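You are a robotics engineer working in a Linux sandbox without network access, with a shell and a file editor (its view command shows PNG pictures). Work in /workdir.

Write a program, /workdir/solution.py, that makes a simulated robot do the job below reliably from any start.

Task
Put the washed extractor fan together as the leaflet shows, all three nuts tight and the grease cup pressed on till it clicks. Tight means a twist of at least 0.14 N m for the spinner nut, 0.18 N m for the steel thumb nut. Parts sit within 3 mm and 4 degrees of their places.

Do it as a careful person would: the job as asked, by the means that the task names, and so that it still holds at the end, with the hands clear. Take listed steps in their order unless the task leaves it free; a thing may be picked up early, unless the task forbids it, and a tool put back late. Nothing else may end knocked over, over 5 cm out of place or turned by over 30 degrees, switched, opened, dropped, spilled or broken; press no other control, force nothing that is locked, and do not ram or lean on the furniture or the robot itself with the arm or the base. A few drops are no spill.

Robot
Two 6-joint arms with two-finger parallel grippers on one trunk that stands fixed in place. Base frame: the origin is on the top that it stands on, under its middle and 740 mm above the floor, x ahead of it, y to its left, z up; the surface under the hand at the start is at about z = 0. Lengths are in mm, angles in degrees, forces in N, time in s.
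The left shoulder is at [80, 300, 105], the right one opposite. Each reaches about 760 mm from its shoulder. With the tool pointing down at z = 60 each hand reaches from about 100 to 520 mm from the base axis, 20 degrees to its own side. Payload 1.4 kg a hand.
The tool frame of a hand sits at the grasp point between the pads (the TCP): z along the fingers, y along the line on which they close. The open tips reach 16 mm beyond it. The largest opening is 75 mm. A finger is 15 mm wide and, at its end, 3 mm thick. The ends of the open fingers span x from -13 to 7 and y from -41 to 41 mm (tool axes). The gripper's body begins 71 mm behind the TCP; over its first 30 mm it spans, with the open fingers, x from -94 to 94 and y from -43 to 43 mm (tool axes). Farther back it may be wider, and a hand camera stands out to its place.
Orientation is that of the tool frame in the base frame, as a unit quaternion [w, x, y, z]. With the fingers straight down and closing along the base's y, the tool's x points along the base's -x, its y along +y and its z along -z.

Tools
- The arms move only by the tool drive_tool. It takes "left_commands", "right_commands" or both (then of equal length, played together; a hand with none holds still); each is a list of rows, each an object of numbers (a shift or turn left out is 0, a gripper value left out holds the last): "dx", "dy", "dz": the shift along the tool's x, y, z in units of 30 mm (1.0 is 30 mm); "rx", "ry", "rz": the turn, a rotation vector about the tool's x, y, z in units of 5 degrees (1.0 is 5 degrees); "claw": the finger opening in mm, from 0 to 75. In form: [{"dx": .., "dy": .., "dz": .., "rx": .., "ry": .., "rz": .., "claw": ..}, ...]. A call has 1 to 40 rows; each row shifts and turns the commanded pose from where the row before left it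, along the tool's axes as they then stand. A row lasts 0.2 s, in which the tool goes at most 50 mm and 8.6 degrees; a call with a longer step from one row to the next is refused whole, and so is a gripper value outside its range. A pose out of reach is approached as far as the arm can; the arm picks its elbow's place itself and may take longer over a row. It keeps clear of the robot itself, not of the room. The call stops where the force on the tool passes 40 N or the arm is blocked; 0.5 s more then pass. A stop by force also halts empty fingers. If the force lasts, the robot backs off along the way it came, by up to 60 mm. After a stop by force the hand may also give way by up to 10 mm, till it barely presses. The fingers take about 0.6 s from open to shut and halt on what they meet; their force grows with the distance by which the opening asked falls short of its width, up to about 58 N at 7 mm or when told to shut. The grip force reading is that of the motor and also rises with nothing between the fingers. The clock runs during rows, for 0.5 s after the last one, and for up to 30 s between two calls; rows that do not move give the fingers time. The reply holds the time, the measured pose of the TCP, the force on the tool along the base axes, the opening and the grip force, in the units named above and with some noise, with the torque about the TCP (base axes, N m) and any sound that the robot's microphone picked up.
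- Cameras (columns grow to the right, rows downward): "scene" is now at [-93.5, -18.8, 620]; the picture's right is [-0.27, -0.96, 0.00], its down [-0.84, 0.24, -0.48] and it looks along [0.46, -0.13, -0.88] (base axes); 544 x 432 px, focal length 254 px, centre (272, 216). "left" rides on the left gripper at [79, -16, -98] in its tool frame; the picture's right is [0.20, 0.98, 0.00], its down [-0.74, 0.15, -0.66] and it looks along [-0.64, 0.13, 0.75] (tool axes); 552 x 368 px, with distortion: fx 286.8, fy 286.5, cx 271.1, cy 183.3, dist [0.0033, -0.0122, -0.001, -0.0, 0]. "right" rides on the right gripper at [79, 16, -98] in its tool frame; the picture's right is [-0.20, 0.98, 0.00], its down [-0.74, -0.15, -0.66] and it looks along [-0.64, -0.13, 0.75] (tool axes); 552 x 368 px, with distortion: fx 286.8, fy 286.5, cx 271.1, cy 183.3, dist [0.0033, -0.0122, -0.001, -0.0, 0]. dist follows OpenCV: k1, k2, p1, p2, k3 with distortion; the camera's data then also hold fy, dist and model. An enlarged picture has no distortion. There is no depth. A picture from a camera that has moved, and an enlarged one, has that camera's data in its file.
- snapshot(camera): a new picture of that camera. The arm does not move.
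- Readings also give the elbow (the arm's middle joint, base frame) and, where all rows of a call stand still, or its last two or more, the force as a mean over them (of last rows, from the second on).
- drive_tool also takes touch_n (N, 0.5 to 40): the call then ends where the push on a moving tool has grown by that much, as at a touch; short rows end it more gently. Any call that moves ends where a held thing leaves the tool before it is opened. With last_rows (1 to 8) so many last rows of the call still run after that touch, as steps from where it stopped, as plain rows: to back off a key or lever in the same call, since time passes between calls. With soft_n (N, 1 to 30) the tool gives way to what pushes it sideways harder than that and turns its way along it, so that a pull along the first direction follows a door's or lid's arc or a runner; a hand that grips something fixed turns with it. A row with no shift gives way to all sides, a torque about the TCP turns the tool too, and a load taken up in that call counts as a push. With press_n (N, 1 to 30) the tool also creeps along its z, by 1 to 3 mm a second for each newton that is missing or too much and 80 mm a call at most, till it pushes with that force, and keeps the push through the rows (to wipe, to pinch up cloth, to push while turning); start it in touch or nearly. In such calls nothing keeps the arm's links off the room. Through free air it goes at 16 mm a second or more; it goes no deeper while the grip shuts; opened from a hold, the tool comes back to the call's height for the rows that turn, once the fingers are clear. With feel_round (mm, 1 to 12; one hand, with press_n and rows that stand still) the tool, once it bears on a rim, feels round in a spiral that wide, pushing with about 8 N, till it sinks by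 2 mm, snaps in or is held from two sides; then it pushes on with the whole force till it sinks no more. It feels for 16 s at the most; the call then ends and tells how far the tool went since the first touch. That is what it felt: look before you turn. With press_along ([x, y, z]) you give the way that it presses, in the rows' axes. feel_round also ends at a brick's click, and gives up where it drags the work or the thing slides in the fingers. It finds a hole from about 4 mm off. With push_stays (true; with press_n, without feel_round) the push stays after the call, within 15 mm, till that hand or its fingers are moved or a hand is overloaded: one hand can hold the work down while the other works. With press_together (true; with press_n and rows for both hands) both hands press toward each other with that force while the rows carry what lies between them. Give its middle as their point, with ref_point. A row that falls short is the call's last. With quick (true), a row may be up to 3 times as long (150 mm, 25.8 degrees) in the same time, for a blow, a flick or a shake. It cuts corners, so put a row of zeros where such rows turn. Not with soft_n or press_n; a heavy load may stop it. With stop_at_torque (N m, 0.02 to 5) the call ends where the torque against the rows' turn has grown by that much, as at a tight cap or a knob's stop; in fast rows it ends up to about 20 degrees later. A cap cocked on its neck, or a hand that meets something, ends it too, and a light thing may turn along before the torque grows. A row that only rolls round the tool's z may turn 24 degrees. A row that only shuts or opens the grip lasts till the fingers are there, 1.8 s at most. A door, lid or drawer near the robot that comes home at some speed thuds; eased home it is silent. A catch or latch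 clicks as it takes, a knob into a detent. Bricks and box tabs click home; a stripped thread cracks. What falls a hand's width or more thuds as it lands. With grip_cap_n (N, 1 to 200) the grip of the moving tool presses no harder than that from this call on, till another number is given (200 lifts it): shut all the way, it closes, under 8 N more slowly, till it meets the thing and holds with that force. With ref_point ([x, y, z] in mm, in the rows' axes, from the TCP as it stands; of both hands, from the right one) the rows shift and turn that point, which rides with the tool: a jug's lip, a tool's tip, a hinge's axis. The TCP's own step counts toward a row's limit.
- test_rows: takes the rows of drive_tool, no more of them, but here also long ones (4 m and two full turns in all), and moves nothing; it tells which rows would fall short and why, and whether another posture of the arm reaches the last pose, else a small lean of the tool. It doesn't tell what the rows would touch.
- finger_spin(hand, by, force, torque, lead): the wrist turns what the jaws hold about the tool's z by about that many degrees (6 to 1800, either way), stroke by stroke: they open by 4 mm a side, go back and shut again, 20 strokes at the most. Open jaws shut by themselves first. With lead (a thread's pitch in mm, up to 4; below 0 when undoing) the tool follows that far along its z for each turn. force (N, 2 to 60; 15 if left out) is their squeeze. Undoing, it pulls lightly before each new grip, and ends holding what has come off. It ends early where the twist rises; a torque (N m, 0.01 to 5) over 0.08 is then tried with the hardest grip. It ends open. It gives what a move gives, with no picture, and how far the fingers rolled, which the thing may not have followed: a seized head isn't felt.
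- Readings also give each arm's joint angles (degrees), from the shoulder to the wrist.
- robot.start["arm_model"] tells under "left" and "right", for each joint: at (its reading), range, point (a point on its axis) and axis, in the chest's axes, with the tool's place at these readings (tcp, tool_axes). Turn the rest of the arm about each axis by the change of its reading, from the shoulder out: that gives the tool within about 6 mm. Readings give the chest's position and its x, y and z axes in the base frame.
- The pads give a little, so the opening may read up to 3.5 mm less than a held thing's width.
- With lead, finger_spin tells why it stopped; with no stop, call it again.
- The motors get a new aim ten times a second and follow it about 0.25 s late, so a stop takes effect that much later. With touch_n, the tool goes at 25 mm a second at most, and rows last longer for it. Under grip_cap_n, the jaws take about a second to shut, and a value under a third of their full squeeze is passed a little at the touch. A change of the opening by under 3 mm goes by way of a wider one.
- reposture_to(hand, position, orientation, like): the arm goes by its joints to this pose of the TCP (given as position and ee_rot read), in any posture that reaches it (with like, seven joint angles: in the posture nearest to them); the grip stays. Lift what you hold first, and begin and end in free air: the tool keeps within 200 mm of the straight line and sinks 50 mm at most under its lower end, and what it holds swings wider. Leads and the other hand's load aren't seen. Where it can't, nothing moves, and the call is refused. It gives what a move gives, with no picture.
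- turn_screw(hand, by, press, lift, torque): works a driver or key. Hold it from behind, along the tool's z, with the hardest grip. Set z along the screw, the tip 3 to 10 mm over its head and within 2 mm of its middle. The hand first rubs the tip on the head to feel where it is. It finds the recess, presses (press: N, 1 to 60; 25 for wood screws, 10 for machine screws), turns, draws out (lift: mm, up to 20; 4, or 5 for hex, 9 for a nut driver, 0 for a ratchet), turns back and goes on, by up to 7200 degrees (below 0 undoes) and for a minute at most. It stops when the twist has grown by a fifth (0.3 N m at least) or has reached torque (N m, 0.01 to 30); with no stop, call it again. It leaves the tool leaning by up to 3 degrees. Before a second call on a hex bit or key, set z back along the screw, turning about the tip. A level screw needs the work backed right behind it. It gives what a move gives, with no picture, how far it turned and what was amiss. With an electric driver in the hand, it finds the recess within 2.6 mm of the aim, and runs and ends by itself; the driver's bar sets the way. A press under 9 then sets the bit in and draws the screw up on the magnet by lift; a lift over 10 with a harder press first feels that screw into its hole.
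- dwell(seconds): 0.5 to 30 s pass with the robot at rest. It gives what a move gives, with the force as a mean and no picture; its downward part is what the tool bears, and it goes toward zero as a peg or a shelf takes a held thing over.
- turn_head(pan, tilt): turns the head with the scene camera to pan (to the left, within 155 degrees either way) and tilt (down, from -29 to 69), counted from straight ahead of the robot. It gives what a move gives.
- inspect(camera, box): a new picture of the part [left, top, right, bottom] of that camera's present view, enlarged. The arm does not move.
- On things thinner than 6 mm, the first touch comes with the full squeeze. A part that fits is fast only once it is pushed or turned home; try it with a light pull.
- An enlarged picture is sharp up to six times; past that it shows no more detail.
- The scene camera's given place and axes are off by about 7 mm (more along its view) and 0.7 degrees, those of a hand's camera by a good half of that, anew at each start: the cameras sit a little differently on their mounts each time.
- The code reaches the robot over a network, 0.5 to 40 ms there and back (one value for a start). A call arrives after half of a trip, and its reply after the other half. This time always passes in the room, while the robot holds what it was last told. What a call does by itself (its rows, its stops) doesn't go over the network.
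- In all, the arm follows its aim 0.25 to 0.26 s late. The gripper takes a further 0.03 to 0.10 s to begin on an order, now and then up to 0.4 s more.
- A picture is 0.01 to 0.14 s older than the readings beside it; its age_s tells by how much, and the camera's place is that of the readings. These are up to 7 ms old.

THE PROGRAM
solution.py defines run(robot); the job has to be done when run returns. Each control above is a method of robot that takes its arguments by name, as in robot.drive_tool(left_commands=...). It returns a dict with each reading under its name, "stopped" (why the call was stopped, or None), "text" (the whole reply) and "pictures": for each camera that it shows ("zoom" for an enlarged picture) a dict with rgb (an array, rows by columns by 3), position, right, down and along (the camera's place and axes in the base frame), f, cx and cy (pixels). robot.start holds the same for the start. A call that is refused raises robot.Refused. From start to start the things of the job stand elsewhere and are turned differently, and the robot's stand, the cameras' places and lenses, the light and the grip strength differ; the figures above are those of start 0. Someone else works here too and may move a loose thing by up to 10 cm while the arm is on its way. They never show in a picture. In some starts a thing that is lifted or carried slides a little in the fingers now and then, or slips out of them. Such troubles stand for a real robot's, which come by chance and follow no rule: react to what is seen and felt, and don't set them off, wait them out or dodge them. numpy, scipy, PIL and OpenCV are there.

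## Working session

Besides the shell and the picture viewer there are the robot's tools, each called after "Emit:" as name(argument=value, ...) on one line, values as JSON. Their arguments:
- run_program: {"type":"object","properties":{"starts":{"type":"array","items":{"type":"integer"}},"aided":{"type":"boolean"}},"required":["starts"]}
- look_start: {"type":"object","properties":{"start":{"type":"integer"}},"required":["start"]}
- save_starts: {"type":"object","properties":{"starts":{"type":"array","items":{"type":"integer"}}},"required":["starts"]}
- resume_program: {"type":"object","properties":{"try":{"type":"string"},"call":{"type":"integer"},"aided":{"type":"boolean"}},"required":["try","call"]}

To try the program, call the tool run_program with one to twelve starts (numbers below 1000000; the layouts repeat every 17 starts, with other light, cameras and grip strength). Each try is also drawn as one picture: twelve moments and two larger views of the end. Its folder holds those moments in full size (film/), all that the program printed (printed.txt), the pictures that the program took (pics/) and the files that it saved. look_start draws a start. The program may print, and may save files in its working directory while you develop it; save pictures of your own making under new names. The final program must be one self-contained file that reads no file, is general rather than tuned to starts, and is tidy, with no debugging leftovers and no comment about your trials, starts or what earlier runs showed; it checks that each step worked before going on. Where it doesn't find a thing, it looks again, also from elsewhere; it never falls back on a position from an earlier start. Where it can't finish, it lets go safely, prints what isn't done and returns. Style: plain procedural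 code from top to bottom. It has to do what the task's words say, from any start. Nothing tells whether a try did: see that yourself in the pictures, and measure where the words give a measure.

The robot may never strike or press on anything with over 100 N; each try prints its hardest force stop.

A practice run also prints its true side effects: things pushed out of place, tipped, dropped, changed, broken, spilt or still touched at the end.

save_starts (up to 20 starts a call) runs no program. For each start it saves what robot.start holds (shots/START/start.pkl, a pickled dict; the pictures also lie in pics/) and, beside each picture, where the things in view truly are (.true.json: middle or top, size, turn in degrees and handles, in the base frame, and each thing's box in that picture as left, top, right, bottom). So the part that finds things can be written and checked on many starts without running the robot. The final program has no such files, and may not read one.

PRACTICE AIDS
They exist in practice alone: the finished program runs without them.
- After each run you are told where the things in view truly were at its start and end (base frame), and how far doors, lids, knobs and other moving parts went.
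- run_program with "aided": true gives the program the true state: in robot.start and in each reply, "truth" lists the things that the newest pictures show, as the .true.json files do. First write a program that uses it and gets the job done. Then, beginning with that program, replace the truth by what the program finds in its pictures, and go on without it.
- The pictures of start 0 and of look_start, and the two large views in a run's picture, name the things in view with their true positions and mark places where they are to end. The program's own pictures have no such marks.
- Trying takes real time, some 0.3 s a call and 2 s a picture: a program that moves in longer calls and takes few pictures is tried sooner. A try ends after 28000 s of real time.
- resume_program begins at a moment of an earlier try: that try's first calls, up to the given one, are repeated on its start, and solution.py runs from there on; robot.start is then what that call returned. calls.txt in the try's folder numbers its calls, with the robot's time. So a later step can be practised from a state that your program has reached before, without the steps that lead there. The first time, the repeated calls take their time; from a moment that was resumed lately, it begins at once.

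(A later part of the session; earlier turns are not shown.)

```bash
cd /workdir/src; cat 90_run.py dbg.py x_full.py build.sh 55_rest.py
```

```text
# ---------------------------------------------------------------- the whole job

ORDER = ('spacer', 'wheel', 'spinner', 'cowl', 'guard', 'thumb 1', 'thumb 2', 'cup')


def begin(robot):
    S.clear()
    S.update({'robot': robot, 'start': robot.start, 'chance': np.random.default_rng(0), 'hands': [],
              'q': {}, 'play': {}, 'aim': dict.fromkeys(SIDE), 'parked': dict.fromkeys(SIDE, False),
              'errors': {hand: np.zeros(18) for hand in SIDE}, 'mount': dict(CAMERA_MOUNT),
              'at': {}, 'held': dict.fromkeys(SIDE), 'grip': {}, 'fitted': [], 'clicked': False,
              'scene view': {}, 'hand view': {}, 'not there': [], 'failed grasps': []})
    take_readings(robot.start)


def look_round():
    """Takes the arms out of the way and finds the board, the plate, the leaflet and the parts."""
    for hand in SIDE:
        if not S['parked'][hand]:
            lift(hand, 130, 25)
            follow(hand, [READY, PARKED[hand]], 40)
            S['parked'][hand] = True
    if 'plate' not in S['at']:
        act('turn_head', pan=float(S['chance'].uniform(-15, 15)) if 'scene' in S else 0.0, tilt=60)
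        S.pop('scene', None)
    survey(*ORDER)


def back_off(hand, keep):
    """Gets a hand clear after a mishap. A part that is still well held is kept, or else put down."""
    name = S['held'][hand]
    if name and (not grips(hand, name) or S['clicked']):
        place = seat_of(name) @ on_seat(hand, name)
        if norm(on_seat(hand, name)[:2, 3]) < 8:
            S['at'][name] = seat_of(name) @ pose(rz(heading((inv(seat_of(name)) @ place)[:3, 0])), (0, 0, STOP.get(kind(name), 0)))
        S['fitted'] += [name] * S['clicked']
        name = S['held'][hand] = None
    lean_on(hand, 0, pace=8)
    if not name:
        set_claw(hand, max(opening(hand), 4) + 10)
        return lift(hand, 35)
    x, y, rise = on_seat(hand, name)[:3, 3]
    lift(hand, max(15, (ENTRY[kind(name)] + 24 - rise) * (np.hypot(x, y) < 25)))
    if not keep:
        put_down(hand, free_spots(name, hand, tool_now(hand)[:3, 3]))


def recover(keep):
    for hand in SIDE:
        for _ in range(0 if S['parked'][hand] or 'plate' not in S['at'] else 3):
            try:
                back_off(hand, keep)
                break
            except RuntimeError as trouble:
                print('While backing off: %s.' % trouble)
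                dbg('TROUBLE backing off', trouble)  #DBG


def persist(tries, action, *arguments):
    """Does a step, and again after each mishap; tells whether it came off."""
    for attempt in range(tries):
        try:
            action(*arguments)
            return True
        except (RuntimeError, ValueError) as trouble:
            print('Mishap: %s.' % trouble)
            dbg_trouble(trouble)  #DBG
            recover(keep=attempt % 2 == 0 and attempt < tries - 1)
    return False


def run(robot):
    begin(robot)
    to_do = list(ORDER)
    if persist(4, look_round):
        for hand in SIDE:
            persist(3, calibrate, hand)
        dbg_save('calibrated')  #DBG
        while to_do and S['hands'] and persist(10, fit, to_do[0]):
            print('Fitted: %s.' % to_do.pop(0))
        for hand in SIDE:
            persist(3, park, hand)
    print('Not done: %s.' % ', '.join(to_do) if to_do else 'The fan is put together.')


import pickle, time, os
np.set_printoptions(precision=2, suppress=True, linewidth=220)
_D = dict(n=0, k=0, truth={}, t0=time.time(), log=None, quiet=False)
def _fmt(a):
    if isinstance(a, (float, np.floating)): return '%.2f' % a
    if isinstance(a, (list, tuple)): return '(' + ' '.join(_fmt(b) for b in a) + ')'
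    if isinstance(a, np.ndarray) and a.shape == (4, 4): return 'P%s z%s h%.1f' % (a[:3, 3], a[:3, 2].round(3).tolist(), heading(a[:3, 0]))
    return str(a)
def dbg(*a):
    if _D['quiet']: return
    if _D['log'] is None: _D['log'] = open('log.txt', 'w')
    print('[%d %.0fs]' % (_D['n'], S.get('read', {}).get('time_s', 0)), *[_fmt(x) for x in a], file=_D['log'], flush=True)
def dbg_call(name, arguments, reply):
    _D['n'] += 1
    if reply.get('truth'): _D['last_truth'] = reply['truth']
    known = ('time_s', 'left_', 'right_', 'chest', 'head pan', 'left joints', 'right joints')
    extra = [l for l in reply['text'].split('\n') if not l.startswith(known)]
    if name not in ('inspect', 'snapshot') and (extra or reply['stopped']) and not (name == 'test_rows' and 'short' not in reply['text']):
        dbg('   !', name, reply['stopped'], extra)
def dbg_truth(word):
    return [(t['centre'], t['yaw'], t['tilt']) for t in _D.get('last_truth', []) if {'thumb': 'steel'}.get(kind(word), word) in t['name']]
def dbg_image(layers, x):
    ims = []
    poses = [l[2](x) for l in layers]
    for p in {id(l[0]): l[0] for l in layers}.values():
        im = p['rgb'].copy(); im[p['mask']] = im[p['mask']] * 0.7 + np.array([60, 0, 0])
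        for i, (pic, shape, place) in enumerate(layers):
            if pic is not p or ('circles' not in shape and 'lines' not in shape): continue
            others = [(o[1], N) for j, (o, N) in enumerate(zip(layers, poses)) if j != i and o[0] is p]
            for u, v in np.rint(visible(p, shape, poses[i], others)[1]).astype(int):
                im[v, u] = (0, 255, 0) if shape is not SHAPES['plate'] else (255, 0, 255)
        ims.append(im)
    H = max(i.shape[0] for i in ims)
    return np.hstack([np.pad(i, ((0, H - i.shape[0]), (0, 0), (0, 0))) for i in ims[:3]])
def dbg_draw(tag, layers, x):
    if _D['quiet']: return
    os.makedirs('dbg', exist_ok=True); _D['k'] += 1
    cv2.imwrite('dbg/%04d_%d_%s.jpg' % (_D['n'], _D['k'], tag.replace(' ', '')), dbg_image(layers, x)[..., ::-1], [cv2.IMWRITE_JPEG_QUALITY, 93, cv2.IMWRITE_JPEG_SAMPLING_FACTOR, cv2.IMWRITE_JPEG_SAMPLING_FACTOR_444])
def dbg_save(tag):
    os.makedirs('state', exist_ok=True)
    dbg('SAVE', tag, 'real %.0f cpu %.0f rss %.0f' % (time.time() - _D['t0'], time.process_time(), __import__('resource').getrusage(0).ru_maxrss / 1024))
    pickle.dump(({k: v for k, v in S.items() if k not in ('robot',)} | {'scene view': {}, 'hand view': {}}, _D['n']), open('state/%d.pkl' % _D['n'], 'wb'))
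def dbg_load(robot, path):
    s, n = pickle.load(open(path, 'rb')); S.update(s); S['robot'] = robot; _D['n'] = n
    take_readings(robot.start)


def dbg_panorama(picture):
    if _D.get('pano'): return
    _D['pano'] = 1
    p = {k: v for k, v in picture.items() if k not in ('gx', 'gy')}; p['rgb'] = cv2.imencode('.png', p['rgb'])[1]; p['mask'] = cv2.imencode('.png', p['mask'].astype(np.uint8))[1]
    pickle.dump((p, S['start'].get('truth'), _D.get('last_truth')), open('pano.pkl', 'wb'))
def dbg_show(tag, picture, name, T):
    dbg_draw(tag, [(picture, shape_of(name), seen_at(picture, T))] + scenery(picture, [name]), None)
def dbg_state(hand, name):
    r = S['read']
    dbg('   at', on_seat(hand, name), 'F', np.array(r[hand + '_wrist_force']), 'M', np.array(r[hand + '_wrist_torque']), 'w', opening(hand), 'T', dbg_truth(name), dbg_truth('plate'))
import traceback
def dbg_trouble(e):
    tb = traceback.extract_tb(e.__traceback__)
    dbg('TROUBLE', repr(e), ' > '.join('%s:%d' % (f.name, f.lineno) for f in tb[1:]))
    _D['troubles'] = _D.get('troubles', 0) + 1
    try:
        ims = [S['robot'].snapshot(camera=c)['pictures'][c]['rgb'][:368] for c in ['scene'] + [h for h in SIDE if not S['parked'][h]]]
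        _D['n'] += len(ims)
        os.makedirs('dbg', exist_ok=True); cv2.imwrite('dbg/%04d_trouble.jpg' % _D['n'], np.hstack(ims)[..., ::-1])
    except Exception as x: dbg('no picture', x)
    dbg_save('trouble')
    if _D['troubles'] >= _D.get('max_troubles', 8): raise KeyError('too many troubles')
def dbg_nut(hand, name):
    if not _D.get('watch nuts'): return ''
    photo(hand, seat_of(name)[:3, 3], 60)
    t = min(dbg_truth(name), key=lambda t: norm(t[0] - seat_of(name)[:3, 3]), default=None)
    return 'NUT', t and (t[0][2], t[1]), [p[1] for p in dbg_truth('plate')]
def dbg_resume(robot):
    import glob
    found = []
    for log in sorted(glob.glob('/workdir/runs/*/log.txt'))[::-1]:
        for l in open(log):
            if ' SAVE ' in l and abs(float(l.split()[1][:-2]) - robot.start['time_s']) < 6:
                path = log[:-7] + 'state/%s.pkl' % l.split()[0][1:]
                s = pickle.load(open(path, 'rb'))[0]
                found.append((sum(norm(np.subtract(s['read'][h + '_position'], robot.start[h + '_position'])) for h in SIDE) + abs(s['read']['time_s'] - robot.start['time_s']), path))
    d, path = min(found)
    dbg_load(robot, path); dbg('resumed', path, d)


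_run = run
def run(robot):
    try: _run(robot)
    except Exception:
        dbg('CRASH', traceback.format_exc()); print('CRASH')
    dbg('END real %.0f' % (time.time() - _D['t0']))
#!/bin/bash
# build.sh [final | extra files...]
cd /workdir/src
if [ "$1" = final ]; then cat [0-9]*.py | grep -v '#DBG' > ../solution.py
else cat [0-9]*.py dbg.py > ../dev/lib.py; cat [0-9]*.py dbg.py "$@" > ../solution.py; fi
python3 -m py_compile ../solution.py && wc -l ../solution.py; date
# ---------------------------------------------------------------- how a loose part may lie

FOOT = {'spacer': 12, 'wheel': 62, 'spinner': 15, 'cowl': 80, 'guard': 85, 'thumb': 7, 'cup': 27}  # radius it stands on
SMALL = ('spacer', 'spinner', 'thumb', 'cup')
# other ways to lie on flat ground: tilt, height of the middle
TIPPED = {'spacer': [(90, 12)], 'spinner': [(90, 15), (180, 10)], 'thumb': [(46, 10.6), (90, 13), (180, 8)], 'cup': [(90, 27), (180, 16)]}
SPINS = {'wheel': range(0, 72, 4), 'guard': range(0, 180, 2)}


def ground_under(point, overhang=0.0):
    """The height of the flat ground under a point, or within so many mm of it."""
    x, y, _ = apply(inv(S['at']['plate']), point)
    if 'guard' in S['fitted'] and np.hypot(x, y) < 85:
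        return S['at']['guard'][2, 3] + 4.3
    if max(abs(x) - 115, abs(y) - 100) < overhang:
        return S['at']['plate'][2, 3] + 12
    x, y, _ = apply(inv(S['board']), point)
    return BOARD_TOP if max(abs(x) - 160, abs(y) - 450) < overhang else 0.0


def ways_to_lie(name, point):
    """The axis, and the height of the middle, for each way in which a part can rest about here."""
    half, foot, ground = shape_of(name)['height'] / 2, FOOT[kind(name)], ground_under(point, 0.6 * shape_of(name)['radius'])
    ways = [(UP, ground + half)]
    local = apply(inv(S['board']), point)[:2]
    beyond = abs(local) - [160, 450]
    for axis in (0, 1):
        if beyond[axis] > -4 and beyond.max() < foot + 6 and ground <= BOARD_TOP and kind(name) != 'thumb':
            drop = BOARD_TOP + 3 * (name == 'wheel')
            for span in {foot + max(beyond[axis] - back, 0) for back in (0, 6)}:
                slope = np.arcsin(drop / span)
                ways.append((UP * np.cos(slope) + S['board'][:3, axis] * np.sign(local[axis]) * np.sin(slope),
                             BOARD_TOP - (span - foot) * np.sin(slope) + half * np.cos(slope)))
    for tilt, height in TIPPED.get(kind(name), ()):
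        turns = (0,) if tilt == 180 else range(0, 180 if name == 'spacer' else 360, 20)
        ways += [(rz(turn) @ ry(tilt) @ UP, ground + height) for turn in turns]
    return ways


def grounded(picture, name, T):
    """The pose T moved along the line of sight, where one camera is unsure, to the height at which a small part can rest so."""
    centre = middle(name, T)
    axis, height = max(ways_to_lie(name, centre), key=lambda way: way[0] @ T[:3, 2])
    if kind(name) not in SMALL or tilt_of(T, axis) > 12 or abs(height - centre[2]) > 12:
        return T
    return shift(*at_height(picture, project(picture, centre), height) - centre) @ T


def covers(picture, name):
    return [(shape, place(None)) for _, shape, place in scenery(picture, [name])]


def covered(points, eye, name):
    """Which of these points are in or behind something other than the named part."""
    out = np.zeros(len(points), bool)
    for other, T in S['at'].items():
        local, origin = apply(inv(T), points), apply(inv(T), eye)
        if other == 'leaflet':
            x, y, _ = (local + (origin - local) * (local[:, 2:] / (local[:, 2:] - origin[2]))).T
            out |= (local[:, 2] < 0) & (abs(x) < 215) & (y < 302)
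        elif other != name:
            label = [(x, -90, -9, 10, 12, 22) for x in range(-40, 41, 10)] * (other == 'plate')
            out |= hidden(cover(other)['veils'] + label, origin, local, 2)
    return out


def has_colour(picture, name, points):
    """Whether the picture shows the part's colour round each of these points."""
    around = ring(min(0.7 * shape_of(name)['radius'], 14), 0, 16)
    if not len(points):
        return np.zeros(0, bool)
    red, green, blue = np.median(sample(picture['rgb'], project(picture, points[:, None] + around)), 1).T + 4
    warm, reddish = red > 2 * blue, red * blue > green * green
    return {'spacer': (red > 1.5 * green) & reddish, 'cup': warm & ~reddish}.get(name, ~warm)


def sure(picture, name, fit):
    found, share, proof, T = fit
    return found > 0.6 and share > 0.4 and proof > max(0.4 * share, 0.25) and has_colour(picture, name, middle(name, T)[None])[0]


def slid_over_table(picture, name, T, reach):
    """How well a part matches a picture within reach mm of pose T, and the pose at which it does."""
    centre = middle(name, T)
    per_mm = picture['f'] / max(apply(inv(picture['pose']), centre)[2], 60)
    score = slide(picture, shape_of(name), inv(picture['pose']) @ T, int(min(reach * per_mm, 110)) + 1, covers(picture, name))
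    return score.max(), shift(*at_height(picture, project(picture, centre) + best_shift(score), centre[2]) - centre) @ T


def refined(picture, name, T, lean):
    """The marks, the last as a share of its girth, and the pose of a part that lies at about T."""
    half = shift(z=shape_of(name)['height'] / 2)
    place = lambda x: shift(*x[:3]) @ T @ half @ pose(rot(x[3:])) @ inv(half)
    layers = [(picture, shape_of(name), lambda x: inv(picture['pose']) @ place(x))] + scenery(picture, [name])
    x, marks = align(layers, [4, 4, 3, lean, lean, 3], 2, rounds=8)
    return *marks[0][:2], marks[0][2] / (2 * np.pi * shape_of(name)['radius']), place(x)


def match(picture, name, point, reach, known=None, witness=None):
    """The best fit of a part whose middle is seen within reach mm of a point.

    A witness, a picture from elsewhere, helps to tell which way it lies."""
    half = shift(z=shape_of(name)['height'] / 2)
    guesses = [] if known is None else [known]
    for axis, height in ways_to_lie(name, point):
        place = at_height(picture, project(picture, point), height)
        guesses += [pose(swing(UP, axis) @ rz(spin), place) @ inv(half) for spin in SPINS.get(name, (0,))]
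    ranked = [T for _, T in sorted((slid_over_table(picture, name, T, reach) for T in guesses), key=lambda option: -option[0])]
    fits = []
    for T in ranked[:4] + [T for T in ranked[4:] if tilt_of(T) < 1 or T is known][:2]:
        fit = refined(picture, name, T, 2.5 if tilt_of(T) < 12 else 5)
        second = refined(witness, name, slid_over_table(witness, name, fit[3], 10)[1], 2)[2] if witness else 0
        fits.append((fit[2] + second - 0.15 * (tilt_of(T) > 36), fit))
    return max(fits, key=lambda option: option[0])[1]
```

```bash
cd /workdir/src; cat 60_survey.py 50_calib.py
```

```text
# ---------------------------------------------------------------- finding the things

BY_SIZE = ('cowl', 'guard', 'wheel', 'cup', 'spacer', 'spinner', 'thumb 1', 'thumb 2')


def panorama():
    """The scene camera's view of the table, pieced together from enlarged pictures."""
    height, width = S['start']['pictures']['scene']['rgb'].shape[:2]
    boxes = [[[i * width // 4, j * height // 4, (i + 1) * width // 4, (j + 1) * height // 4] for i in range(4)] for j in range(3)]
    tiles = [[add_gradients(dict(act('inspect', camera='scene', box=box)['pictures']['zoom'])) for box in row] for row in boxes]
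    first = tiles[0][0]
    axes = Rotation.from_matrix(np.stack([first[axis] for axis in ('right', 'down', 'along')], 1))
    S.setdefault('scene', pose(axes.as_matrix(), first['position']))
    picture = dict(first, pose=S['scene'], camera='scene', grain=np.median([tile['grain'] for row in tiles for tile in row]))
    for layer in ('rgb', 'gx', 'gy'):
        picture[layer] = np.vstack([np.hstack([tile.pop(layer) for tile in row]) for row in tiles])
    picture['mask'] = mask_robot(picture)
    dbg_panorama(picture)  #DBG
    return picture


def table_grid(pitch, z):
    return np.stack(np.meshgrid(np.arange(-80.0, 760, pitch), np.arange(-780.0, 780, pitch), [z]), -1)[:, :, 0]


def sweep(picture, shape, places):
    """How well a shape's circles and lines match the picture, with the shape at each of these places."""
    points, ways, _ = outline(dict(shape, walls=()), UP, shape['radius'] / 4)
    eye, (f, cx, cy) = inv(picture['pose']), np.float32([picture['f'], picture['cx'], picture['cy']])
    field = edge_field(picture, max(1.5, round(0.55 * norm(places[0, 1] - places[0, 0]) * f / picture['pose'][2, 3])))
    X, Y, Z = cv2.split(np.float32(apply(eye, places)))
    score = 0
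    for point, way in zip(np.float32(points @ eye[:3, :3].T), np.float32(ways @ eye[:3, :3].T)):
        depth = np.maximum(Z + point[2], 5)
        x, y = (X + point[0]) / depth, (Y + point[1]) / depth
        a, b = way[1] - y * way[2], x * way[2] - way[0]
        A, B = cv2.split(cv2.remap(field, x * f + cx, y * f + cy, cv2.INTER_NEAREST))
        score += (A * (a * a - b * b) + B * (2 * a * b)) / (a * a + b * b + 1e-6)
    return score / (1000 * len(points))


def peaks(score, places, apart):
    """The places at which the score is highest within so many steps, the best first."""
    top = (score >= cv2.dilate(score, np.ones((2 * apart + 1, 2 * apart + 1), np.uint8))) & (score > 0.01)
    return places[top][np.argsort(-score[top])][:400]


def find_board(picture):
    places = table_grid(4, BOARD_TOP)
    red, green, blue = np.moveaxis(sample(picture['rgb'], project(picture, places)).astype(np.float32), -1, 0)
    bluish = np.float32((blue > 1.2 * red + 3) & (blue > green))
    options = []
    for yaw in range(-20, 21):
        x, y = np.meshgrid(np.arange(-320, 321, 4), np.arange(-480, 481, 4))
        inside = (abs(np.stack([x, y], -1) @ rz(yaw)[:2, :2]) < [160, 450]).all(-1)
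        score = cv2.filter2D(bluish, -1, np.float32(inside / inside.sum()), borderType=cv2.BORDER_CONSTANT)
        options.append((score.max(), pose(rz(yaw), places.reshape(-1, 3)[score.argmax()] * [1, 1, 0])))
    share, S['board'] = max(options, key=lambda option: option[0])
    dbg('board', share, S['board'])  #DBG
    if share < 0.3:
        raise RuntimeError('the board is not found')


def find_plate(picture):
    """Finds the plate roughly: its middle by the rings that show on it, then its turn by its outline."""
    top = next((name for name in ('guard', 'cowl') if name in S['fitted']), 'plate')
    lift = 0 if top == 'plate' else SEATS[top][2, 3]
    rings = dict(radius=60, circles=[(0, 0, r, z + lift) for x, _, r, z in SHAPES[top]['circles'] if x == 0 and r > 15])
    places, eye, options = table_grid(3, BOARD_TOP), inv(picture['pose']), []
    for place, yaw in itertools.product(peaks(sweep(picture, rings, places), places, 8)[:4], range(0, 360, 3)):
        M = eye @ pose(rz(yaw), place)
        score = slide(picture, SHAPES['plate'], M, 8, [(cover(name), M @ SEATS[name]) for name in S['fitted']], 3)
        options.append((score.max(), pose(rz(yaw), at_height(picture, project(picture, place) + best_shift(score), BOARD_TOP))))
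    if not options:
        raise RuntimeError('the plate is not found')
    return max(options, key=lambda option: option[0])[1]


def level(picture, plate):
    """Corrects the scene camera's pose so that the board lies flat on the table, and places the plate on it."""
    board, eye = S['board'], picture['pose']
    close = photo('scene', apply(plate, hull('plate')), 15)
    layers = [(picture, SHAPES['board'], lambda x: inv(eye @ step(x[:6])) @ board @ step(x[6:12]))]
    layers += [(p, SHAPES['plate'], lambda x: inv(eye @ step(x[:6])) @ plate @ step(x[12:18])) for p in (picture, close)]
    x, marks = align(layers, [6, 6, 10, 0.7, 0.7, 0.7, 15, 15, 0.01, 0.01, 0.01, 2, 15, 15, 0.5, 1, 1, 3], 10, rounds=12)
    dbg('level', x, marks[:3]); dbg_draw('level', layers[2:3], x)  #DBG
    if min(marks[0][0], marks[2][0]) < 0.45:
        raise RuntimeError('the plate is not found')
    S['scene'] = picture['pose'] = eye @ step(x[:6])
    S['board'], S['at']['plate'] = board @ step(x[6:12]), plate @ step(x[12:18])


def find_leaflet(picture):
    """Finds the leaflet, which leans back behind the board, so that the hands keep off it."""
    places, options = table_grid(6, 0), []
    for yaw in range(-9, 10, 3):
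        T = pose(S['board'][:3, :3] @ rz(yaw - 90) @ rx(60))
        score = sweep(picture, dict(radius=120, lines=apply(T, SHAPES['leaflet']['lines'])), places)
        score *= apply(inv(S['board']), places)[..., 0] > 120
        options.append((score.max(), shift(*places.reshape(-1, 3)[score.argmax()]) @ T))
    S['at']['leaflet'] = max(options, key=lambda option: option[0])[1]
    dbg('leaflet', [o[0] for o in options], S['at']['leaflet'], dbg_truth('leaflet'))  #DBG


def plate_fit(picture, plate, spread):
    """The marks and the pose of the plate, with what is fitted on it, within about so many mm of a pose."""
    at = lambda x: inv(picture['pose']) @ plate @ step(x)
    layers = [(picture, SHAPES['plate'], at)] + scenery(picture, ['plate'] + S['fitted'])
    layers += [(picture, cover(name), lambda x, name=name: at(x) @ SEATS[name]) for name in S['fitted']]
    x, marks = align(layers, spread * np.array([1, 1, 0.02, 0.1, 0.1, 0.5]), spread, rounds=8)
    return *marks[0], plate @ step(x)


def follow_plate(whole=None):
    """Brings the plate's place up to date, with a view of the whole table however far it has gone; gives how far it has."""
    old = new = S['at']['plate']
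    picture = whole or photo('scene', apply(old, hull('plate')), 20)
    still, best = plate_fit(picture, old, 0.02), plate_fit(picture, old, 5)
    if whole and max(still[0], best[0]) < 0.7:
        best = max(best, plate_fit(picture, find_plate(picture), 8), key=lambda fit: fit[2])
    if best[0] > 0.6 and best[2] > 1.15 * max(still[2], 0) + 40:
        dbg('plate', still[:3], best[:3], inv(old) @ best[3], dbg_truth('plate'))  #DBG
        new = best[3] @ pose(rz(180 * ((inv(old) @ best[3])[0, 0] < 0)))
    elif still[0] < 0.45 and still[1] > 0.1:
        raise RuntimeError('the plate is not where it was')
    for name in ['plate'] + S['fitted']:
        S['at'][name] = new @ inv(old) @ S['at'][name]
    return norm(apply(new, hull('plate')) - apply(old, hull('plate'))).max()


def search(picture, name):
    """Looks for a loose part all over a picture; gives its pose or None."""
    shape, eye = shape_of(name), picture['pose'][:3, 3]
    grounds = [BOARD_TOP / 2] + [ground_under(S['at']['plate'][:3, 3])] * ('guard' in S['fitted'])
    fits = []
    for ground in grounds:
        places = table_grid(2 if kind(name) in SMALL or name == 'wheel' else 4, ground)
        rings = dict(radius=min(shape['radius'], 40), circles=[circle for circle in shape['circles'] if circle[0] == 0])
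        points = peaks(sweep(picture, rings, places), places, 5) + UP * shape['height'] / 2
        points = points[has_colour(picture, name, points) & ~covered(points, eye, name)]
        for point in [point for point in points if abs(ground_under(point) - ground) < 30][:5]:
            fits.append(match(picture, name, point, 14 if name == 'cowl' else 6))
            dbg('  try', name, point, fits[-1])  #DBG
    doubts = lambda T: sum(norm(T[:3, 3] - point) < 15 for point in S['not there'])
    return max([fit for fit in fits if sure(picture, name, fit)], key=lambda fit: fit[2] - 0.2 * doubts(fit[3]), default=[None])[-1]


def review(picture, wanted):
    """Checks the loose parts' places against a picture, and looks for the wanted ones and those that have gone."""
    loose = [name for name in BY_SIZE if name not in S['fitted'] and name not in S['held'].values()]
    gone = []
    for name in [name for name in loose if name in S['at'] and picture['camera'] == 'scene']:
        fit = refined(picture, name, slid_over_table(picture, name, S['at'][name], 8)[1], 2.5)
        if sure(picture, name, fit):
            S['at'][name] = fit[3]
        elif visible(picture, shape_of(name), inv(picture['pose']) @ S['at'][name], covers(picture, name))[-1] > 0.6:
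            dbg('gone', name, fit)  #DBG
            gone.append(name)
            del S['at'][name]
    for name in [name for name in loose if name not in S['at'] and name in (*wanted, *gone)]:
        T = search(picture, name)
        dbg('found', name, T, dbg_truth(name))  #DBG
        if T is not None:
            S['at'][name] = T
            S['hand view'].pop(name, None)


def other_views():
    """Pictures of what the parked arms hide and then, from the hands, of the whole work place."""
    try:
        for hand in SIDE:
            follow(hand, [STRETCHED[hand]], 40)
        picture = panorama()
    finally:
        for hand in SIDE:
            follow(hand, [PARKED[hand]], 40)
    yield picture
    targets = [*apply(S['at']['plate'], ring(130, 0, 4)), *(arm_base(hand) + [60, 90 * side, 0] for hand, side in SIDE.items()),
               *apply(S['board'], grid((-130, 130), (-450, -225, 0, 225, 450), (0,)))]
    for target in targets if S['hands'] else ():
        hand = nearest_hands(target)[0]
        for q in view_postures(hand, target, 2):
            travel(hand, q)
            set_claw(hand, 75)
            yield photo(hand, target, 160)


def survey(*wanted):
    """Brings the places of the plate and the loose parts up to date, and looks from elsewhere for wanted ones that do not show."""
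    for hand in SIDE:
        park(hand)
    picture = panorama()
    if 'plate' not in S['at']:
        find_board(picture)
        level(picture, find_plate(picture))
        find_leaflet(picture)
    follow_plate(picture)
    for picture in itertools.chain([picture], other_views()):
        review(picture, wanted)
        if all(name in S['at'] for name in wanted):
            break


def locate(name):
    """The pose of a loose part, after a close look at how it lies."""
    survey(name)
    if name not in S['at']:
        raise RuntimeError('the %s is not found' % name)
    T = S['at'][name]
    picture = S['scene view'][name] = photo('scene', apply(T, hull(name)), 20)
    fit = match(picture, name, middle(name, T), 6, T, S['hand view'].get(name))
    dbg('locate', name, fit, dbg_truth(name)); dbg_show('locate' + name, picture, name, fit[3])  #DBG
    S['at'][name] = grounded(picture, name, fit[3] if sure(picture, name, fit) else T)
    return S['at'][name]


# ---------------------------------------------------------------- calibration

ERROR_SPREAD = np.array([1, 0.7, 0.7, 3, 2, 2, 12, 10, 6, 0.8, 0.8, 0.01, 0.6, 0.6, 5, 0.25, 0.25, 0.25])


def in_view(hand, T, point):
    x, y, z = apply(inv(T @ S['mount'][hand]), point)
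    return z > 50 and abs(x / z) < 0.45 and -0.45 < y / z < 0.05


def view_postures(hand, target, count):
    """Postures, as unlike each other as may be, from which the hand's camera sees a point."""
    chance, points, found = S['chance'], carried_points(hand, 75), []
    for _ in range(6000):
        swivel = heading(target - arm_base(hand)) + chance.uniform(-50, 50)
        place = arm_base(hand) + rz(swivel) @ [chance.uniform(170, 430), 0, chance.uniform(150, 240)]
        T = pose(rz(swivel) @ ry(-chance.uniform(0, 28)) @ rx(chance.uniform(-15, 15)) @ rz(chance.uniform(-100, 100)) @ DOWN, place)
        over_board = abs(apply(inv(S['board']), place)[1]) < 450 and place[0] > 130
        if over_board and in_view(hand, T, target) and leeway(joints_for(hand, T)) > 3 and gap(apply(T, points)) > 40:
            found.append(joints_for(hand, T))
            if len(found) == 8 * count:
                break
    unlike = lambda a, b: norm((a - b) / [15, 12, 15, 10, 10, 45])
    chosen = found[:1]
    while len(chosen) < min(count, len(found)):
        chosen.append(max(found, key=lambda q: min(unlike(q, c) for c in chosen)))
    return sorted(chosen, key=lambda q: q[5])


def fit_mount(hand, pictures):
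    """Finds how the camera sits on the hand from the fingers' outline."""
    M = inv(CAMERA_MOUNT[hand])
    guesses = []
    for depth in range(-12, 13, 3):
        score = sum(slide(p, finger_shape(hand, p['opening']), shift(z=depth) @ M, 55) for p in pictures)
        guesses.append((score.max(), [*(best_shift(score) * (118 + depth) / pictures[0]['f']), depth, 0, 0, 0]))
    layers = [(p, finger_shape(hand, p['opening']), lambda x: step(x) @ M) for p in pictures]
    x, marks = align(layers, [5, 5, 5, 0.35, 0.35, 0.35], 1.2, max(guesses)[1], rounds=9)
    dbg('mount', hand, x, marks); dbg_draw('mount', layers, x)  #DBG
    if np.mean([mark[0] for mark in marks]) < 0.5:
        raise RuntimeError('the %s fingers are not seen' % hand)
    S['mount'][hand] = inv(step(x) @ M)


def fit_arm(hand, sights):
    """Finds the arm's errors from sights: (joints, true pose of the tool, the point that was looked at)."""
    def misses(errors):
        rows = []
        for q, T, point in sights:
            E = true_tool(hand, q, errors) @ inv(T)
            rows += [(apply(E, point) - point) / 0.6, turn_of(E) / 0.14]
        return np.concatenate(rows + [errors / ERROR_SPREAD])

    errors = S['errors'][hand].copy()
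    for turn in range(5):
        miss = misses(errors)
        J = np.stack([(misses(errors + 0.01 * e) - miss) * 100 for e in np.eye(len(errors))], 1)
        off = norm(miss[:-len(errors)].reshape(-1, 6)) / np.sqrt(6)
        weight = np.r_[np.repeat(1 / np.sqrt(1 + (off / 2) ** 2 * (turn > 0)), 6), np.ones(len(errors))]
        errors -= np.linalg.lstsq(J * weight[:, None], miss * weight, rcond=None)[0]
    dbg('arm', hand, errors, off)  #DBG
    S['errors'][hand] = errors
    return off


def calibrate(hand):
    """Looks at the plate from many postures to learn where the hand truly is."""
    survey()
    plate, views, finger_views = S['at']['plate'], [], []
    for k, q in enumerate(view_postures(hand, apply(plate, 40 * UP), 10)):
        travel(hand, q)
        set_claw(hand, (75, 24, 75, 48)[k % 4])
        views.append((joints_now(hand), photo(hand, apply(plate, hull('plate')), 25)))
        if k < 6:
            picture = photo(hand, apply(tool_now(hand), grid((6,), (-50, 50), (20, -30))), 6)
            finger_views.append(dict(picture, opening=opening(hand), mask=np.zeros_like(picture['mask'])))
    if len(views) < 4 or follow_plate() > 1.5:
        raise RuntimeError('the %s hand got no steady view of the plate' % hand)
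    fit_mount(hand, finger_views)
    sights, centre = [], np.array([0, 0, 60.0])
    for q, picture in views:
        M = inv(picture['pose']) @ plate
        M = pose(swing(apply(M, centre), apply(slid(picture, SHAPES['plate'], M, 45), centre))) @ M
        layers = [(picture, SHAPES['plate'], lambda x: M @ step(x))]
        x, marks = align(layers, [20, 20, 20, 5, 5, 5], 5, rounds=10)
        marks[0][0] < 0.7 and dbg('  sight', q, x, marks)  #DBG
        if marks[0][0] > 0.55:
            sights.append((q, plate @ inv(M @ step(x)) @ inv(S['mount'][hand]), apply(plate, [0, 0, 40])))
    if len(sights) < 4 or np.median(fit_arm(hand, sights)) > 2.5:
        S['errors'][hand] = np.zeros(18)
        raise RuntimeError('the %s arm could not be calibrated' % hand)
    S['hands'].append(hand)
```

```bash
cd /workdir/src; cat 30_vision.py; cat ../dev/plan_all.py ../dev/t.py ../dev/devtools.py ../tools/sum.sh ../tools/lg.sh ../tools/sub.py
```

```text
# ---------------------------------------------------------------- pictures and outline fitting

def pixels(picture, points):
    """Image places of points given in the camera's frame."""
    return points[..., :2] / np.maximum(points[..., 2:], 5.0) * picture['f'] + [picture['cx'], picture['cy']]


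def ray(picture, uv):
    uv = (np.asarray(uv, float) - [picture['cx'], picture['cy']]) / picture['f']
    return np.concatenate([uv, np.ones(uv.shape[:-1] + (1,))], -1)


def project(picture, points):
    return pixels(picture, apply(inv(picture['pose']), points))


def at_height(picture, uv, z):
    way, eye = ray(picture, uv) @ picture['pose'][:3, :3].T, picture['pose'][:3, 3]
    return eye + way * ((z - eye[2]) / np.minimum(way[..., 2:], -1e-3))


def sample(image, uv):
    return cv2.remap(image, uv[..., 0].astype(np.float32), uv[..., 1].astype(np.float32), cv2.INTER_LINEAR)


def camera_now(camera):
    return S['scene'] if camera == 'scene' else tool_now(camera) @ S['mount'][camera]


def robot_blocks(hand, whole):
    """Convex pieces of a hand, and with whole of its arm too, in the room's frame."""
    T = tool_now(hand)
    blocks = [apply(T, block) for block in finger_blocks(S['read'][hand + '_grip_width'])]
    if whole:
        eye, cube = T @ CAMERA_MOUNT[hand], grid((-4, 4), (-4, 4), (-4, 4))
        blocks += [apply(T, grid((-94, 6), (-45, 45), (-66, -84))), apply(eye, grid((-11, 11), (-11, 11), (-3, -28))),
                   apply(T, np.vstack([ring(32, z, 10, -44) for z in (-84, -200)])),
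                   np.vstack([apply(eye, cube - 15 * UP), apply(T, cube + [-20, 0, -105])])]
        frames = links(hand, S['q'][hand] + S['errors'][hand][:6])[:4]
        joints = apply(footing(hand, S['errors'][hand]), [arm_base(hand) + 35 * UP] + [frame[:3, 3] for frame in frames])
        ball = np.vstack([ring(42, 0, 8), ring(30, 30, 6), ring(30, -30, 6)])
        blocks += [np.vstack([a + ball, b + ball]) for a, b in zip(joints, joints[1:])]
    return blocks


def mask_robot(picture):
    camera, mask = picture['camera'], np.zeros(picture['rgb'].shape[:2], np.uint8)
    for hand in (SIDE if camera == 'scene' else [camera]):
        for block in robot_blocks(hand, camera == 'scene'):
            points = apply(inv(picture['pose']), block)
            if points[:, 2].max() > 20:
                corners = cv2.convexHull(np.clip(pixels(picture, points), -2e4, 2e4).astype(np.int32))
                cv2.fillConvexPoly(mask, corners, 1)
    rim = 2 * int(2 + picture['f'] * (0.002 if camera == 'scene' else 0.004)) + 1
    return cv2.dilate(mask, np.ones((rim, rim), np.uint8)) > 0


def add_gradients(picture):
    """Adds each colour's gradients, in hundredths, and the strength of the grain."""
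    image = cv2.GaussianBlur(np.sqrt(picture['rgb'].astype(np.float32) + 8), (0, 0), 0.9) * 2000
    picture['gx'] = np.int16(cv2.Scharr(image, cv2.CV_32F, 1, 0) / 32)
    picture['gy'] = np.int16(cv2.Scharr(image, cv2.CV_32F, 0, 1) / 32)
    picture['grain'] = max(0.25, float(np.median(abs(picture['gx'][::3, ::3]))) / 100)
    return picture


def photo(camera, points, spare=0.0):
    """An enlarged picture round these points of the room, with so many mm to spare."""
    full = S['start']['pictures'][camera]
    size = np.array(full['rgb'].shape[1::-1], float)
    eye = camera_now(camera)
    seen = apply(inv(eye), np.atleast_2d(points))
    uv = pixels(full, seen)
    extra = spare * full['f'] / max(seen[:, 2].mean(), 50)
    low, high = np.clip(uv.min(0) - extra, 0, size), np.clip(uv.max(0) + extra, 0, size)
    box = size * np.clip(((high - low) / size).max(), 1 / 6, 1)
    corner = np.clip((low + high - box) / 2, 0, size - box)
    reply = act('inspect', camera=camera, box=[int(v) for v in (*corner, *(corner + box))])
    picture = add_gradients(dict(reply['pictures']['zoom'], pose=eye, camera=camera))
    picture['mask'] = mask_robot(picture)
    return picture


def outline(shape, eye, spacing):
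    """Points on a shape's edges as seen from eye, their directions, and which edge each is on."""
    points, ways = [], []
    for x, y, radius, z in shape.get('circles', ()):
        circle = ring(1, 0, int(np.clip(2 * np.pi * radius / spacing, 8, 120)))
        points.append(circle * radius + [x, y, z])
        ways.append(circle[:, [1, 0, 2]] * [-1, 1, 0])
    lines = list(shape.get('lines', ()))
    for x, y, radius, foot, top in shape.get('walls', ()):
        far = np.hypot(eye[0] - x, eye[1] - y)
        for side in (1, -1) if far > radius + 1 else ():
            a = np.arctan2(eye[1] - y, eye[0] - x) + side * np.arccos(radius / far)
            lines.append([(x + radius * np.cos(a), y + radius * np.sin(a), z) for z in (foot, top)])
    for a, b in np.array(lines, float):
        count = int(np.clip(norm(b - a) / spacing, 2, 60))
        points.append(a + (b - a) * (np.arange(count)[:, None] + 0.5) / count)
        ways.append(np.tile(unit(b - a), (count, 1)))
    return np.vstack(points), np.vstack(ways), np.repeat(np.arange(len(points)), [len(p) for p in points])


def hidden(solids, eye, points, grow):
    """Which points lie behind one of these upright tubes or cylinders."""
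    if not solids:
        return np.zeros(len(points), bool)
    x, y, inner, outer, foot, top = np.array(solids, float).T[:, :, None]
    vx, vy, vz = (eye - points).T
    vz = np.where(abs(vz) < 1e-6, 1e-6, vz)
    ta, tb = (foot - grow - points[:, 2]) / vz, (top + grow - points[:, 2]) / vz
    t0, t1 = np.clip(np.minimum(ta, tb), 0, 1), np.clip(np.maximum(ta, tb), 0, 1)
    px, py = points[:, 0] - x, points[:, 1] - y
    closest = np.clip(-(px * vx + py * vy) / (vx ** 2 + vy ** 2 + 1e-9), t0, t1)
    near, first, last = (np.hypot(px + t * vx, py + t * vy) for t in (closest, t0, t1))
    return ((t1 > t0) & (near < outer + grow) & (np.maximum(first, last) > inner - grow)).any(0)


def visible(picture, shape, M, others=()):
    """The edge points of a shape at pose M in the camera that are in sight, with image places and normals."""
    eye = inv(M)[:3, 3]
    points, ways, edge = outline(shape, eye, 5 * norm(eye) / picture['f'])
    seen = apply(M, points)
    uv = pixels(picture, seen)
    along = unit(pixels(picture, apply(M, points + 0.1 * ways)) - uv)
    keep = ~hidden(shape.get('solids'), eye, points, -0.15)
    whole = max(keep.sum(), 1)
    keep &= (seen[:, 2] > 20) & (uv > 4).all(1) & (uv < np.array(picture['mask'].shape[::-1]) - 5).all(1)
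    keep[keep] = ~picture['mask'][uv[keep, 1].astype(int), uv[keep, 0].astype(int)]
    for other, N in others:
        keep &= ~hidden(other.get('solids', []) + other.get('veils', []), inv(N)[:3, 3], apply(inv(N), seen), 0.8)
    return points[keep], uv[keep], along[keep, ::-1] * [1, -1], edge[keep], keep.sum() / whole


def edges_near(picture, uv, normals, reach):
    """Offsets along the normals, and strengths, of the picture's edges that run the same way."""
    offsets = np.arange(-reach - 1, reach + 2.0)
    along = normals[:, ::-1] * [-1, 1]
    gx = gy = 0
    for side in (-2, 0, 2):
        places = uv[:, None] + offsets[None, :, None] * normals[:, None] + side * along[:, None]
        gx, gy = gx + sample(picture['gx'], places) / np.float32(300), gy + sample(picture['gy'], places) / np.float32(300)
    across, lengthwise = (np.sqrt(((gx * d[:, None, :1] + gy * d[:, None, 1:]) ** 2).mean(2)) for d in (normals, along))
    a, b, c = across[:, :-2], across[:, 1:-1], across[:, 2:]
    peak = (b > a) & (b >= c) & (b > 0.4 + 1.5 * picture['grain']) & (lengthwise[:, 1:-1] < 0.5 * b)
    strength = np.where(peak, b * b / (b * b + (1.5 + 3 * picture['grain']) ** 2), 0)
    return offsets[1:-1] + np.where(peak, 0.5 * (a - c) / np.minimum(a - 2 * b + c, -1e-6), 0), strength


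def align(layers, sigma, reach, x=None, rounds=7):
    """Fits unknowns x, of prior spread sigma, so that the layers' outlines lie on the pictures' edges.

    A layer is (picture, shape, function from x to the shape's pose in the camera); edges are sought
    from reach mm away. Gives x and for each layer its marks: the share of its points that lie on
    an edge, the share of them that is in sight, and the length of clear edge that it explains."""
    sigma = np.asarray(sigma, float)
    x = np.zeros(len(sigma)) if x is None else np.array(x, float)
    for turn in range(rounds):
        poses = [place(x) for _, _, place in layers]
        terms, marks = [], [(0.0, 0.0, 0.0)] * len(layers)
        for i, (picture, shape, place) in enumerate(layers):
            if 'circles' not in shape and 'lines' not in shape:
                continue
            others = [(o[1], N) for j, (o, N) in enumerate(zip(layers, poses)) if j != i and o[0] is picture]
            points, uv, normals, edge, share = visible(picture, shape, poses[i], others)
            if len(points) < 8:
                continue
            per_mm = picture['f'] / np.median(apply(poses[i], points)[:, 2])
            finest = max(0.8, 0.2 * per_mm)
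            width = finest * max(1, reach * per_mm / finest) ** max(0, 1 - turn / max(rounds - 2, 1))
            J = np.stack([((pixels(picture, apply(place(x + 0.01 * e), points)) - uv) * normals).sum(1) * 100
                          for e in np.eye(len(x))], 1)
            variance = 3 * width ** 2 + np.bincount(edge)[edge] * (0.1 * per_mm) ** 2
            length = 5 / per_mm / np.exp(-0.5 * (norm(uv[:, None] - uv) / 2) ** 2).sum(1) if turn == rounds - 1 else 0
            terms.append((i, share, length, J, width, variance, *edges_near(picture, uv, normals, int(2.5 * width + 2))))
        change = np.zeros(len(x))
        for _ in range(3):
            A, b = np.diag(1 / sigma ** 2), -x / sigma ** 2
            for i, share, length, J, width, variance, offsets, strength in terms:
                pull = strength * np.exp(-0.5 * ((offsets - (J @ change)[:, None]) / width) ** 2)
                total = pull.sum(1)
                weight = 1 / (total + 0.2) / variance
                A += J.T @ (J * (weight * total)[:, None])
                b += J.T @ (weight * (pull * offsets).sum(1))
                marks[i] = (float((total > 0.15).mean()), float(share), float(np.sum(length * (np.minimum(total, 1) - 0.3))))
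            change = np.linalg.solve(A, b)
        x += change
    return x, marks


def edge_field(picture, blur):
    """Edge directions as doubled angles, in thousandths, so that an outline can be slid over them."""
    if 'edges' not in picture:
        xx, yy, xy = (np.einsum('ijk,ijk->ij', picture[a], picture[b], dtype=np.float32)
                      for a, b in (('gx', 'gx'), ('gy', 'gy'), ('gx', 'gy')))
        scale = ~picture['mask'] / (xx + yy + np.float32(3 * (150 + 400 * picture['grain']) ** 2)) * 1000
        picture['edges'] = cv2.merge([np.int16((xx - yy) * scale), np.int16(2 * xy * scale)])
    if picture.get('blur') != blur:
        picture['blur'], picture['field'] = blur, cv2.GaussianBlur(picture['edges'], (0, 0), blur)
    return picture['field']


def slide(picture, shape, M, reach, others=(), blur=1.5):
    """How well a shape's outline matches the picture at every shift of up to reach pixels."""
    _, uv, normals, _, _ = visible(picture, shape, M, others)
    size = 2 * reach + 1
    if not len(uv):
        return np.zeros((size, size))
    low, (a, b) = np.rint(uv.min(0)), normals.T
    u, v = np.rint(uv - low).astype(int).T
    doubled = np.float32(np.stack([a * a - b * b, 2 * a * b], 1) / (1000 * (len(uv) + 10)))
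    window = cv2.warpAffine(edge_field(picture, blur), np.c_[np.eye(2), reach - low],
                            (u.max() + size, v.max() + size), flags=cv2.INTER_NEAREST)
    if reach < 20:
        patches = np.lib.stride_tricks.sliding_window_view(window, (size, size), (0, 1))[v, u]
        return np.tensordot(doubled, patches, 2)
    stencil = np.zeros((v.max() + 1, u.max() + 1, 2), np.float32)
    np.add.at(stencil, (v, u), doubled)
    return cv2.matchTemplate(np.float32(window), stencil, cv2.TM_CCORR)


def best_shift(score):
    v, u = np.unravel_index(score.argmax(), score.shape)
    return np.array([u, v]) - len(score) // 2


def slid(picture, shape, M, reach, others=()):
    """The pose M, in the camera, moved across the view by up to reach mm to where the outline fits best."""
    centre = apply(M, [0, 0, shape.get('height', 0) / 2])
    per_mm = picture['f'] / max(centre[2], 60)
    moved = best_shift(slide(picture, shape, M, int(min(reach * per_mm, 150)) + 1, others))
    return shift(*moved / per_mm) @ M


def seen_at(picture, T):
    return lambda x, M=inv(picture['pose']) @ T: M


def scenery(picture, skip):
    """Layers for the things that may stand in the way of the view."""
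    places = {**S['at'], **{name: tool_now(hand) @ S['grip'][hand] for hand, name in S['held'].items() if name}}
    return [(picture, cover(name), seen_at(picture, T)) for name, T in places.items() if name not in (*skip, 'leaflet')]


# dry run of the planner for every part in order
from devtools import *
import lib, time
lib.pick=None
def dry(run):
    last_state(run,'calibrated'); S['failed grasps']=[]; out=[]; t0=time.time()
    def go(hand,q):
        if S['parked'][hand]: S['q'][hand]=READY.copy(); S['parked'][hand]=False
        route(hand,q); S['q'][hand]=q
    def pick(hand,name,tool):
        planned=S['at'][name]; depth=apply(planned,hull(name))[:,2].max()-apply(tool,FINGER_TIP)[2]
        S['read'][hand+'_grip_width']=wide_for(name,9); sg=self_gap(hand,joints_for(hand,tool))
        go(hand,joints_for(hand,raised(hand,tool,depth+35))); raised(hand,tool,depth+6)
        S['held'][hand]=name; S['grip'][hand]=inv(tool)@S['at'].pop(name); S['q'][hand]=joints_for(hand,raised(hand,tool,22)); S['read'][hand+'_grip_width']=GRASPS[kind(name)][1]
        g=S['grip'][hand]; out.append('%s%d'%(hand[0].upper(),round(-np.degrees(np.arctan2(g[0,2],-g[2,2]))))+('s%d'%sg if sg<20 else ''))
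    def done(hand,tool,name):
        S['at'][name]=tool@S['grip'][hand]; S['held'][hand]=None; S['q'][hand]=joints_for(hand,raised(hand,tool,35)); route(hand,READY); S['parked'][hand]=True
    def put_down(hand,spots):
        name=S['held'][hand]; tool=next(landings(hand,name,S['grip'][hand],spots)); go(hand,joints_for(hand,raised(hand,tool,22))); done(hand,tool,name)
        T=S['at'][name]; out.append('>t%d'%tilt_of(T))
        if 1<tilt_of(T)<30: S['at'][name]=shift(*middle(name,T)[:2],ground_under(T[:3,3]))
    lib.locate=lambda name: S['at'].__setitem__(name,grounded(dict(pose=S['scene'],f=500,cx=0,cy=0),name,S['at'][name])) or S['at'][name]; lib.pick=pick; lib.put_down=put_down
    for name in ORDER:
        out.append('| '+name[:3])
        try:
            if name not in S['at']: raise RuntimeError('missing')
            hand=fetch(name)
            e,tool=best_offer(hand,name,S['grip'][hand]); go(hand,joints_for(hand,raised(hand,tool,ENTRY[kind(name)]+24))); done(hand,tool,name)
            out.append('e%.1f'%e)
            S['fitted'].append(name)
            if kind(name) in NUTS:
                h,g,a,b=widest_stroke(name,STOP[kind(name)]+1); out.append('%s%d:%d'%(h[0],tilt_of(g,-UP)+.5,a-b))
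        except RuntimeError as e:
            out.append('FAIL(%s)'%e); S['at'][name]=seat_of(name); S['fitted'].append(name); S['held']=dict.fromkeys(SIDE)
    print(run[9:],'%ds'%(time.time()-t0),' '.join(out),flush=True)
for a in sys.argv[1:]:
    for f in sorted(glob.glob('../runs/'+a)): dry(f.split('/')[-1])
import sys; args=sys.argv[1:]; sys.argv=sys.argv[:1]
import plan_all, lib
from devtools import *
def parts(hand,q):
    shoulder, elbow, wrist, _, tool = links(hand, q)
    arm = np.vstack([np.linspace(elbow[:3, 3], wrist[:3, 3], 6), np.linspace(wrist[:3, 3], apply(tool, [-44, 0, -90]), 4)])
    return 'q',q,'tcp',tool[:3,3],'fore %.0f self %.0f gap %.0f lee %.0f'%(norm(arm[:, :2]).min() - 72,self_gap(hand,q),gap(apply(true_tool(hand,q),carried_points(hand))),leeway(q))
def route2(hand,q):
    try: return route(hand,q)
    except RuntimeError:
        print('route',*parts(hand,S['q'][hand])); print('  to',*parts(hand,q))
        for t in np.linspace(0,1,9): print('    ',*parts(hand,S['q'][hand]*(1-t)+q*t))
        for e in (S['q'][hand],q):
          for r in (20,40,60,100,140):
            try: print('  up',r,*parts(hand,joints_for(hand,raised(hand,true_tool(hand,e),r))))
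            except RuntimeError: print('  up',r,'no')
        raise
def raised2(hand,T,r):
    try: return raised(hand,T,r)
    except RuntimeError:
        for z in (0,12,r): print('raise',z,*parts(hand,joints_for(hand,shift(z=z)@T)))
        raise
plan_all.route=route2; plan_all.raised=raised2
for a in args: plan_all.dry(a)
import sys, glob, json, re; sys.path.insert(0,'../tools')
from lib import *
import lib
from mont import mont
lib._D['quiet']=True
def state(run,n):
    s,_=pickle.load(open('../runs/%s/state/%d.pkl'%(run,n),'rb')); S.clear(); S.update(s)
def zoom_of(run,call,camera):
    calls=[int(l.split()[0]) for l in open('../runs/%s/calls.txt'%run) if 'inspect' in l]
    files=sorted(glob.glob('../runs/%s/pics/*_zoom.png'%run),key=lambda f:int(re.findall(r'(\d+)_zoom',f)[0]))
    f=files[calls.index(call)-len(calls)]; j=json.load(open(f[:-3]+'json'))
    p=dict(rgb=cv2.imread(f)[...,::-1].copy(),f=j['f'],cx=j['cx'],cy=j['cy'],pose=camera_now(camera),camera=camera)
    p['mask']=mask_robot(p); return add_gradients(p)
def profile(views,rs,zs):
    H=np.zeros((len(zs),len(rs)))
    for p,T in views:
        A,B=edge_field(p,0.6)
        for i,z in enumerate(zs):
            c=ring(1,0,240); P=c[None]*np.array(rs)[:,None,None]+[0,0,z]
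            uv=project(p,apply(T,P)); t=unit(project(p,apply(T,P+0.1*c[:,[1,0,2]]*[-1,1,0]))-uv); a,b=t[...,1],-t[...,0]
            H[i]+=(sample(A,uv)*(a*a-b*b)+sample(B,uv)*2*a*b).mean(1)
    return H/len(views)
def heat(H,rs,zs,k=4):
    im=cv2.applyColorMap(np.clip(H/H.max()*255,0,255).astype(np.uint8)[::-1],cv2.COLORMAP_INFERNO)[...,::-1]
    im=cv2.resize(im,None,fx=k,fy=k,interpolation=cv2.INTER_NEAREST).copy()
    for i,r in enumerate(rs):
        if abs(r/2-round(r/2))<1e-3: cv2.putText(im,'|%d'%round(r),(i*k,im.shape[0]-4),0,0.35,(0,255,0))
    for i,z in enumerate(zs[::-1]):
        if abs(z/2-round(z/2))<1e-3: cv2.putText(im,'_%d'%round(z),(0,i*k+2),0,0.35,(0,255,0))
    return im
def last_state(run,tag):
    n=[int(l[1:].split()[0]) for l in open('../runs/%s/log.txt'%run) if 'SAVE '+tag in l][0]
    state(run,n); S.setdefault('failed grasps',[]); return n
#!/bin/bash
cd /workdir/runs
for d in $1*; do echo "== $d $(grep -c 'SAVE done' $d/log.txt)/8 $(grep END $d/log.txt)"; grep -e TROUBLE -e CRASH -e '^[A-Za-z]*Error' $d/log.txt | sed 's/RuntimeError//; s/:[0-9]* >/ >/g' | cut -c1-${2:-200}; done
#!/bin/bash
# lg.sh run from to [width]
awk -v a=$2 -v b=$3 '{n=substr($1,2)+0; if (n>=a && n<=b) print}' /workdir/runs/$1/log.txt | grep -v -e '  try' | sed 's/\.00//g; s/  */ /g; s/\[ /[/g' | cut -c1-${4:-190}
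import re
def sub(f,a,b):
    f='/workdir/src/'+f; s=open(f).read(); assert a in s,(f,a); open(f,'w').write(s.replace(a,b,1))
def setf(f,name,text):
    """replace top-level function name by text"""
    f='/workdir/src/'+f; s=open(f).read()
    m=re.search(r'^def %s\(.*?(?=^\S|\Z)'%name,s[0:],re.S|re.M)
    i=m.start(); j=re.compile(r'^\S',re.M).search(s,s.index('\n',i))
    j=j.start() if j else len(s)
    open(f,'w').write(s[:i]+(text.strip('\n')+'\n\n\n' if text.strip() else '')+s[j:])
```

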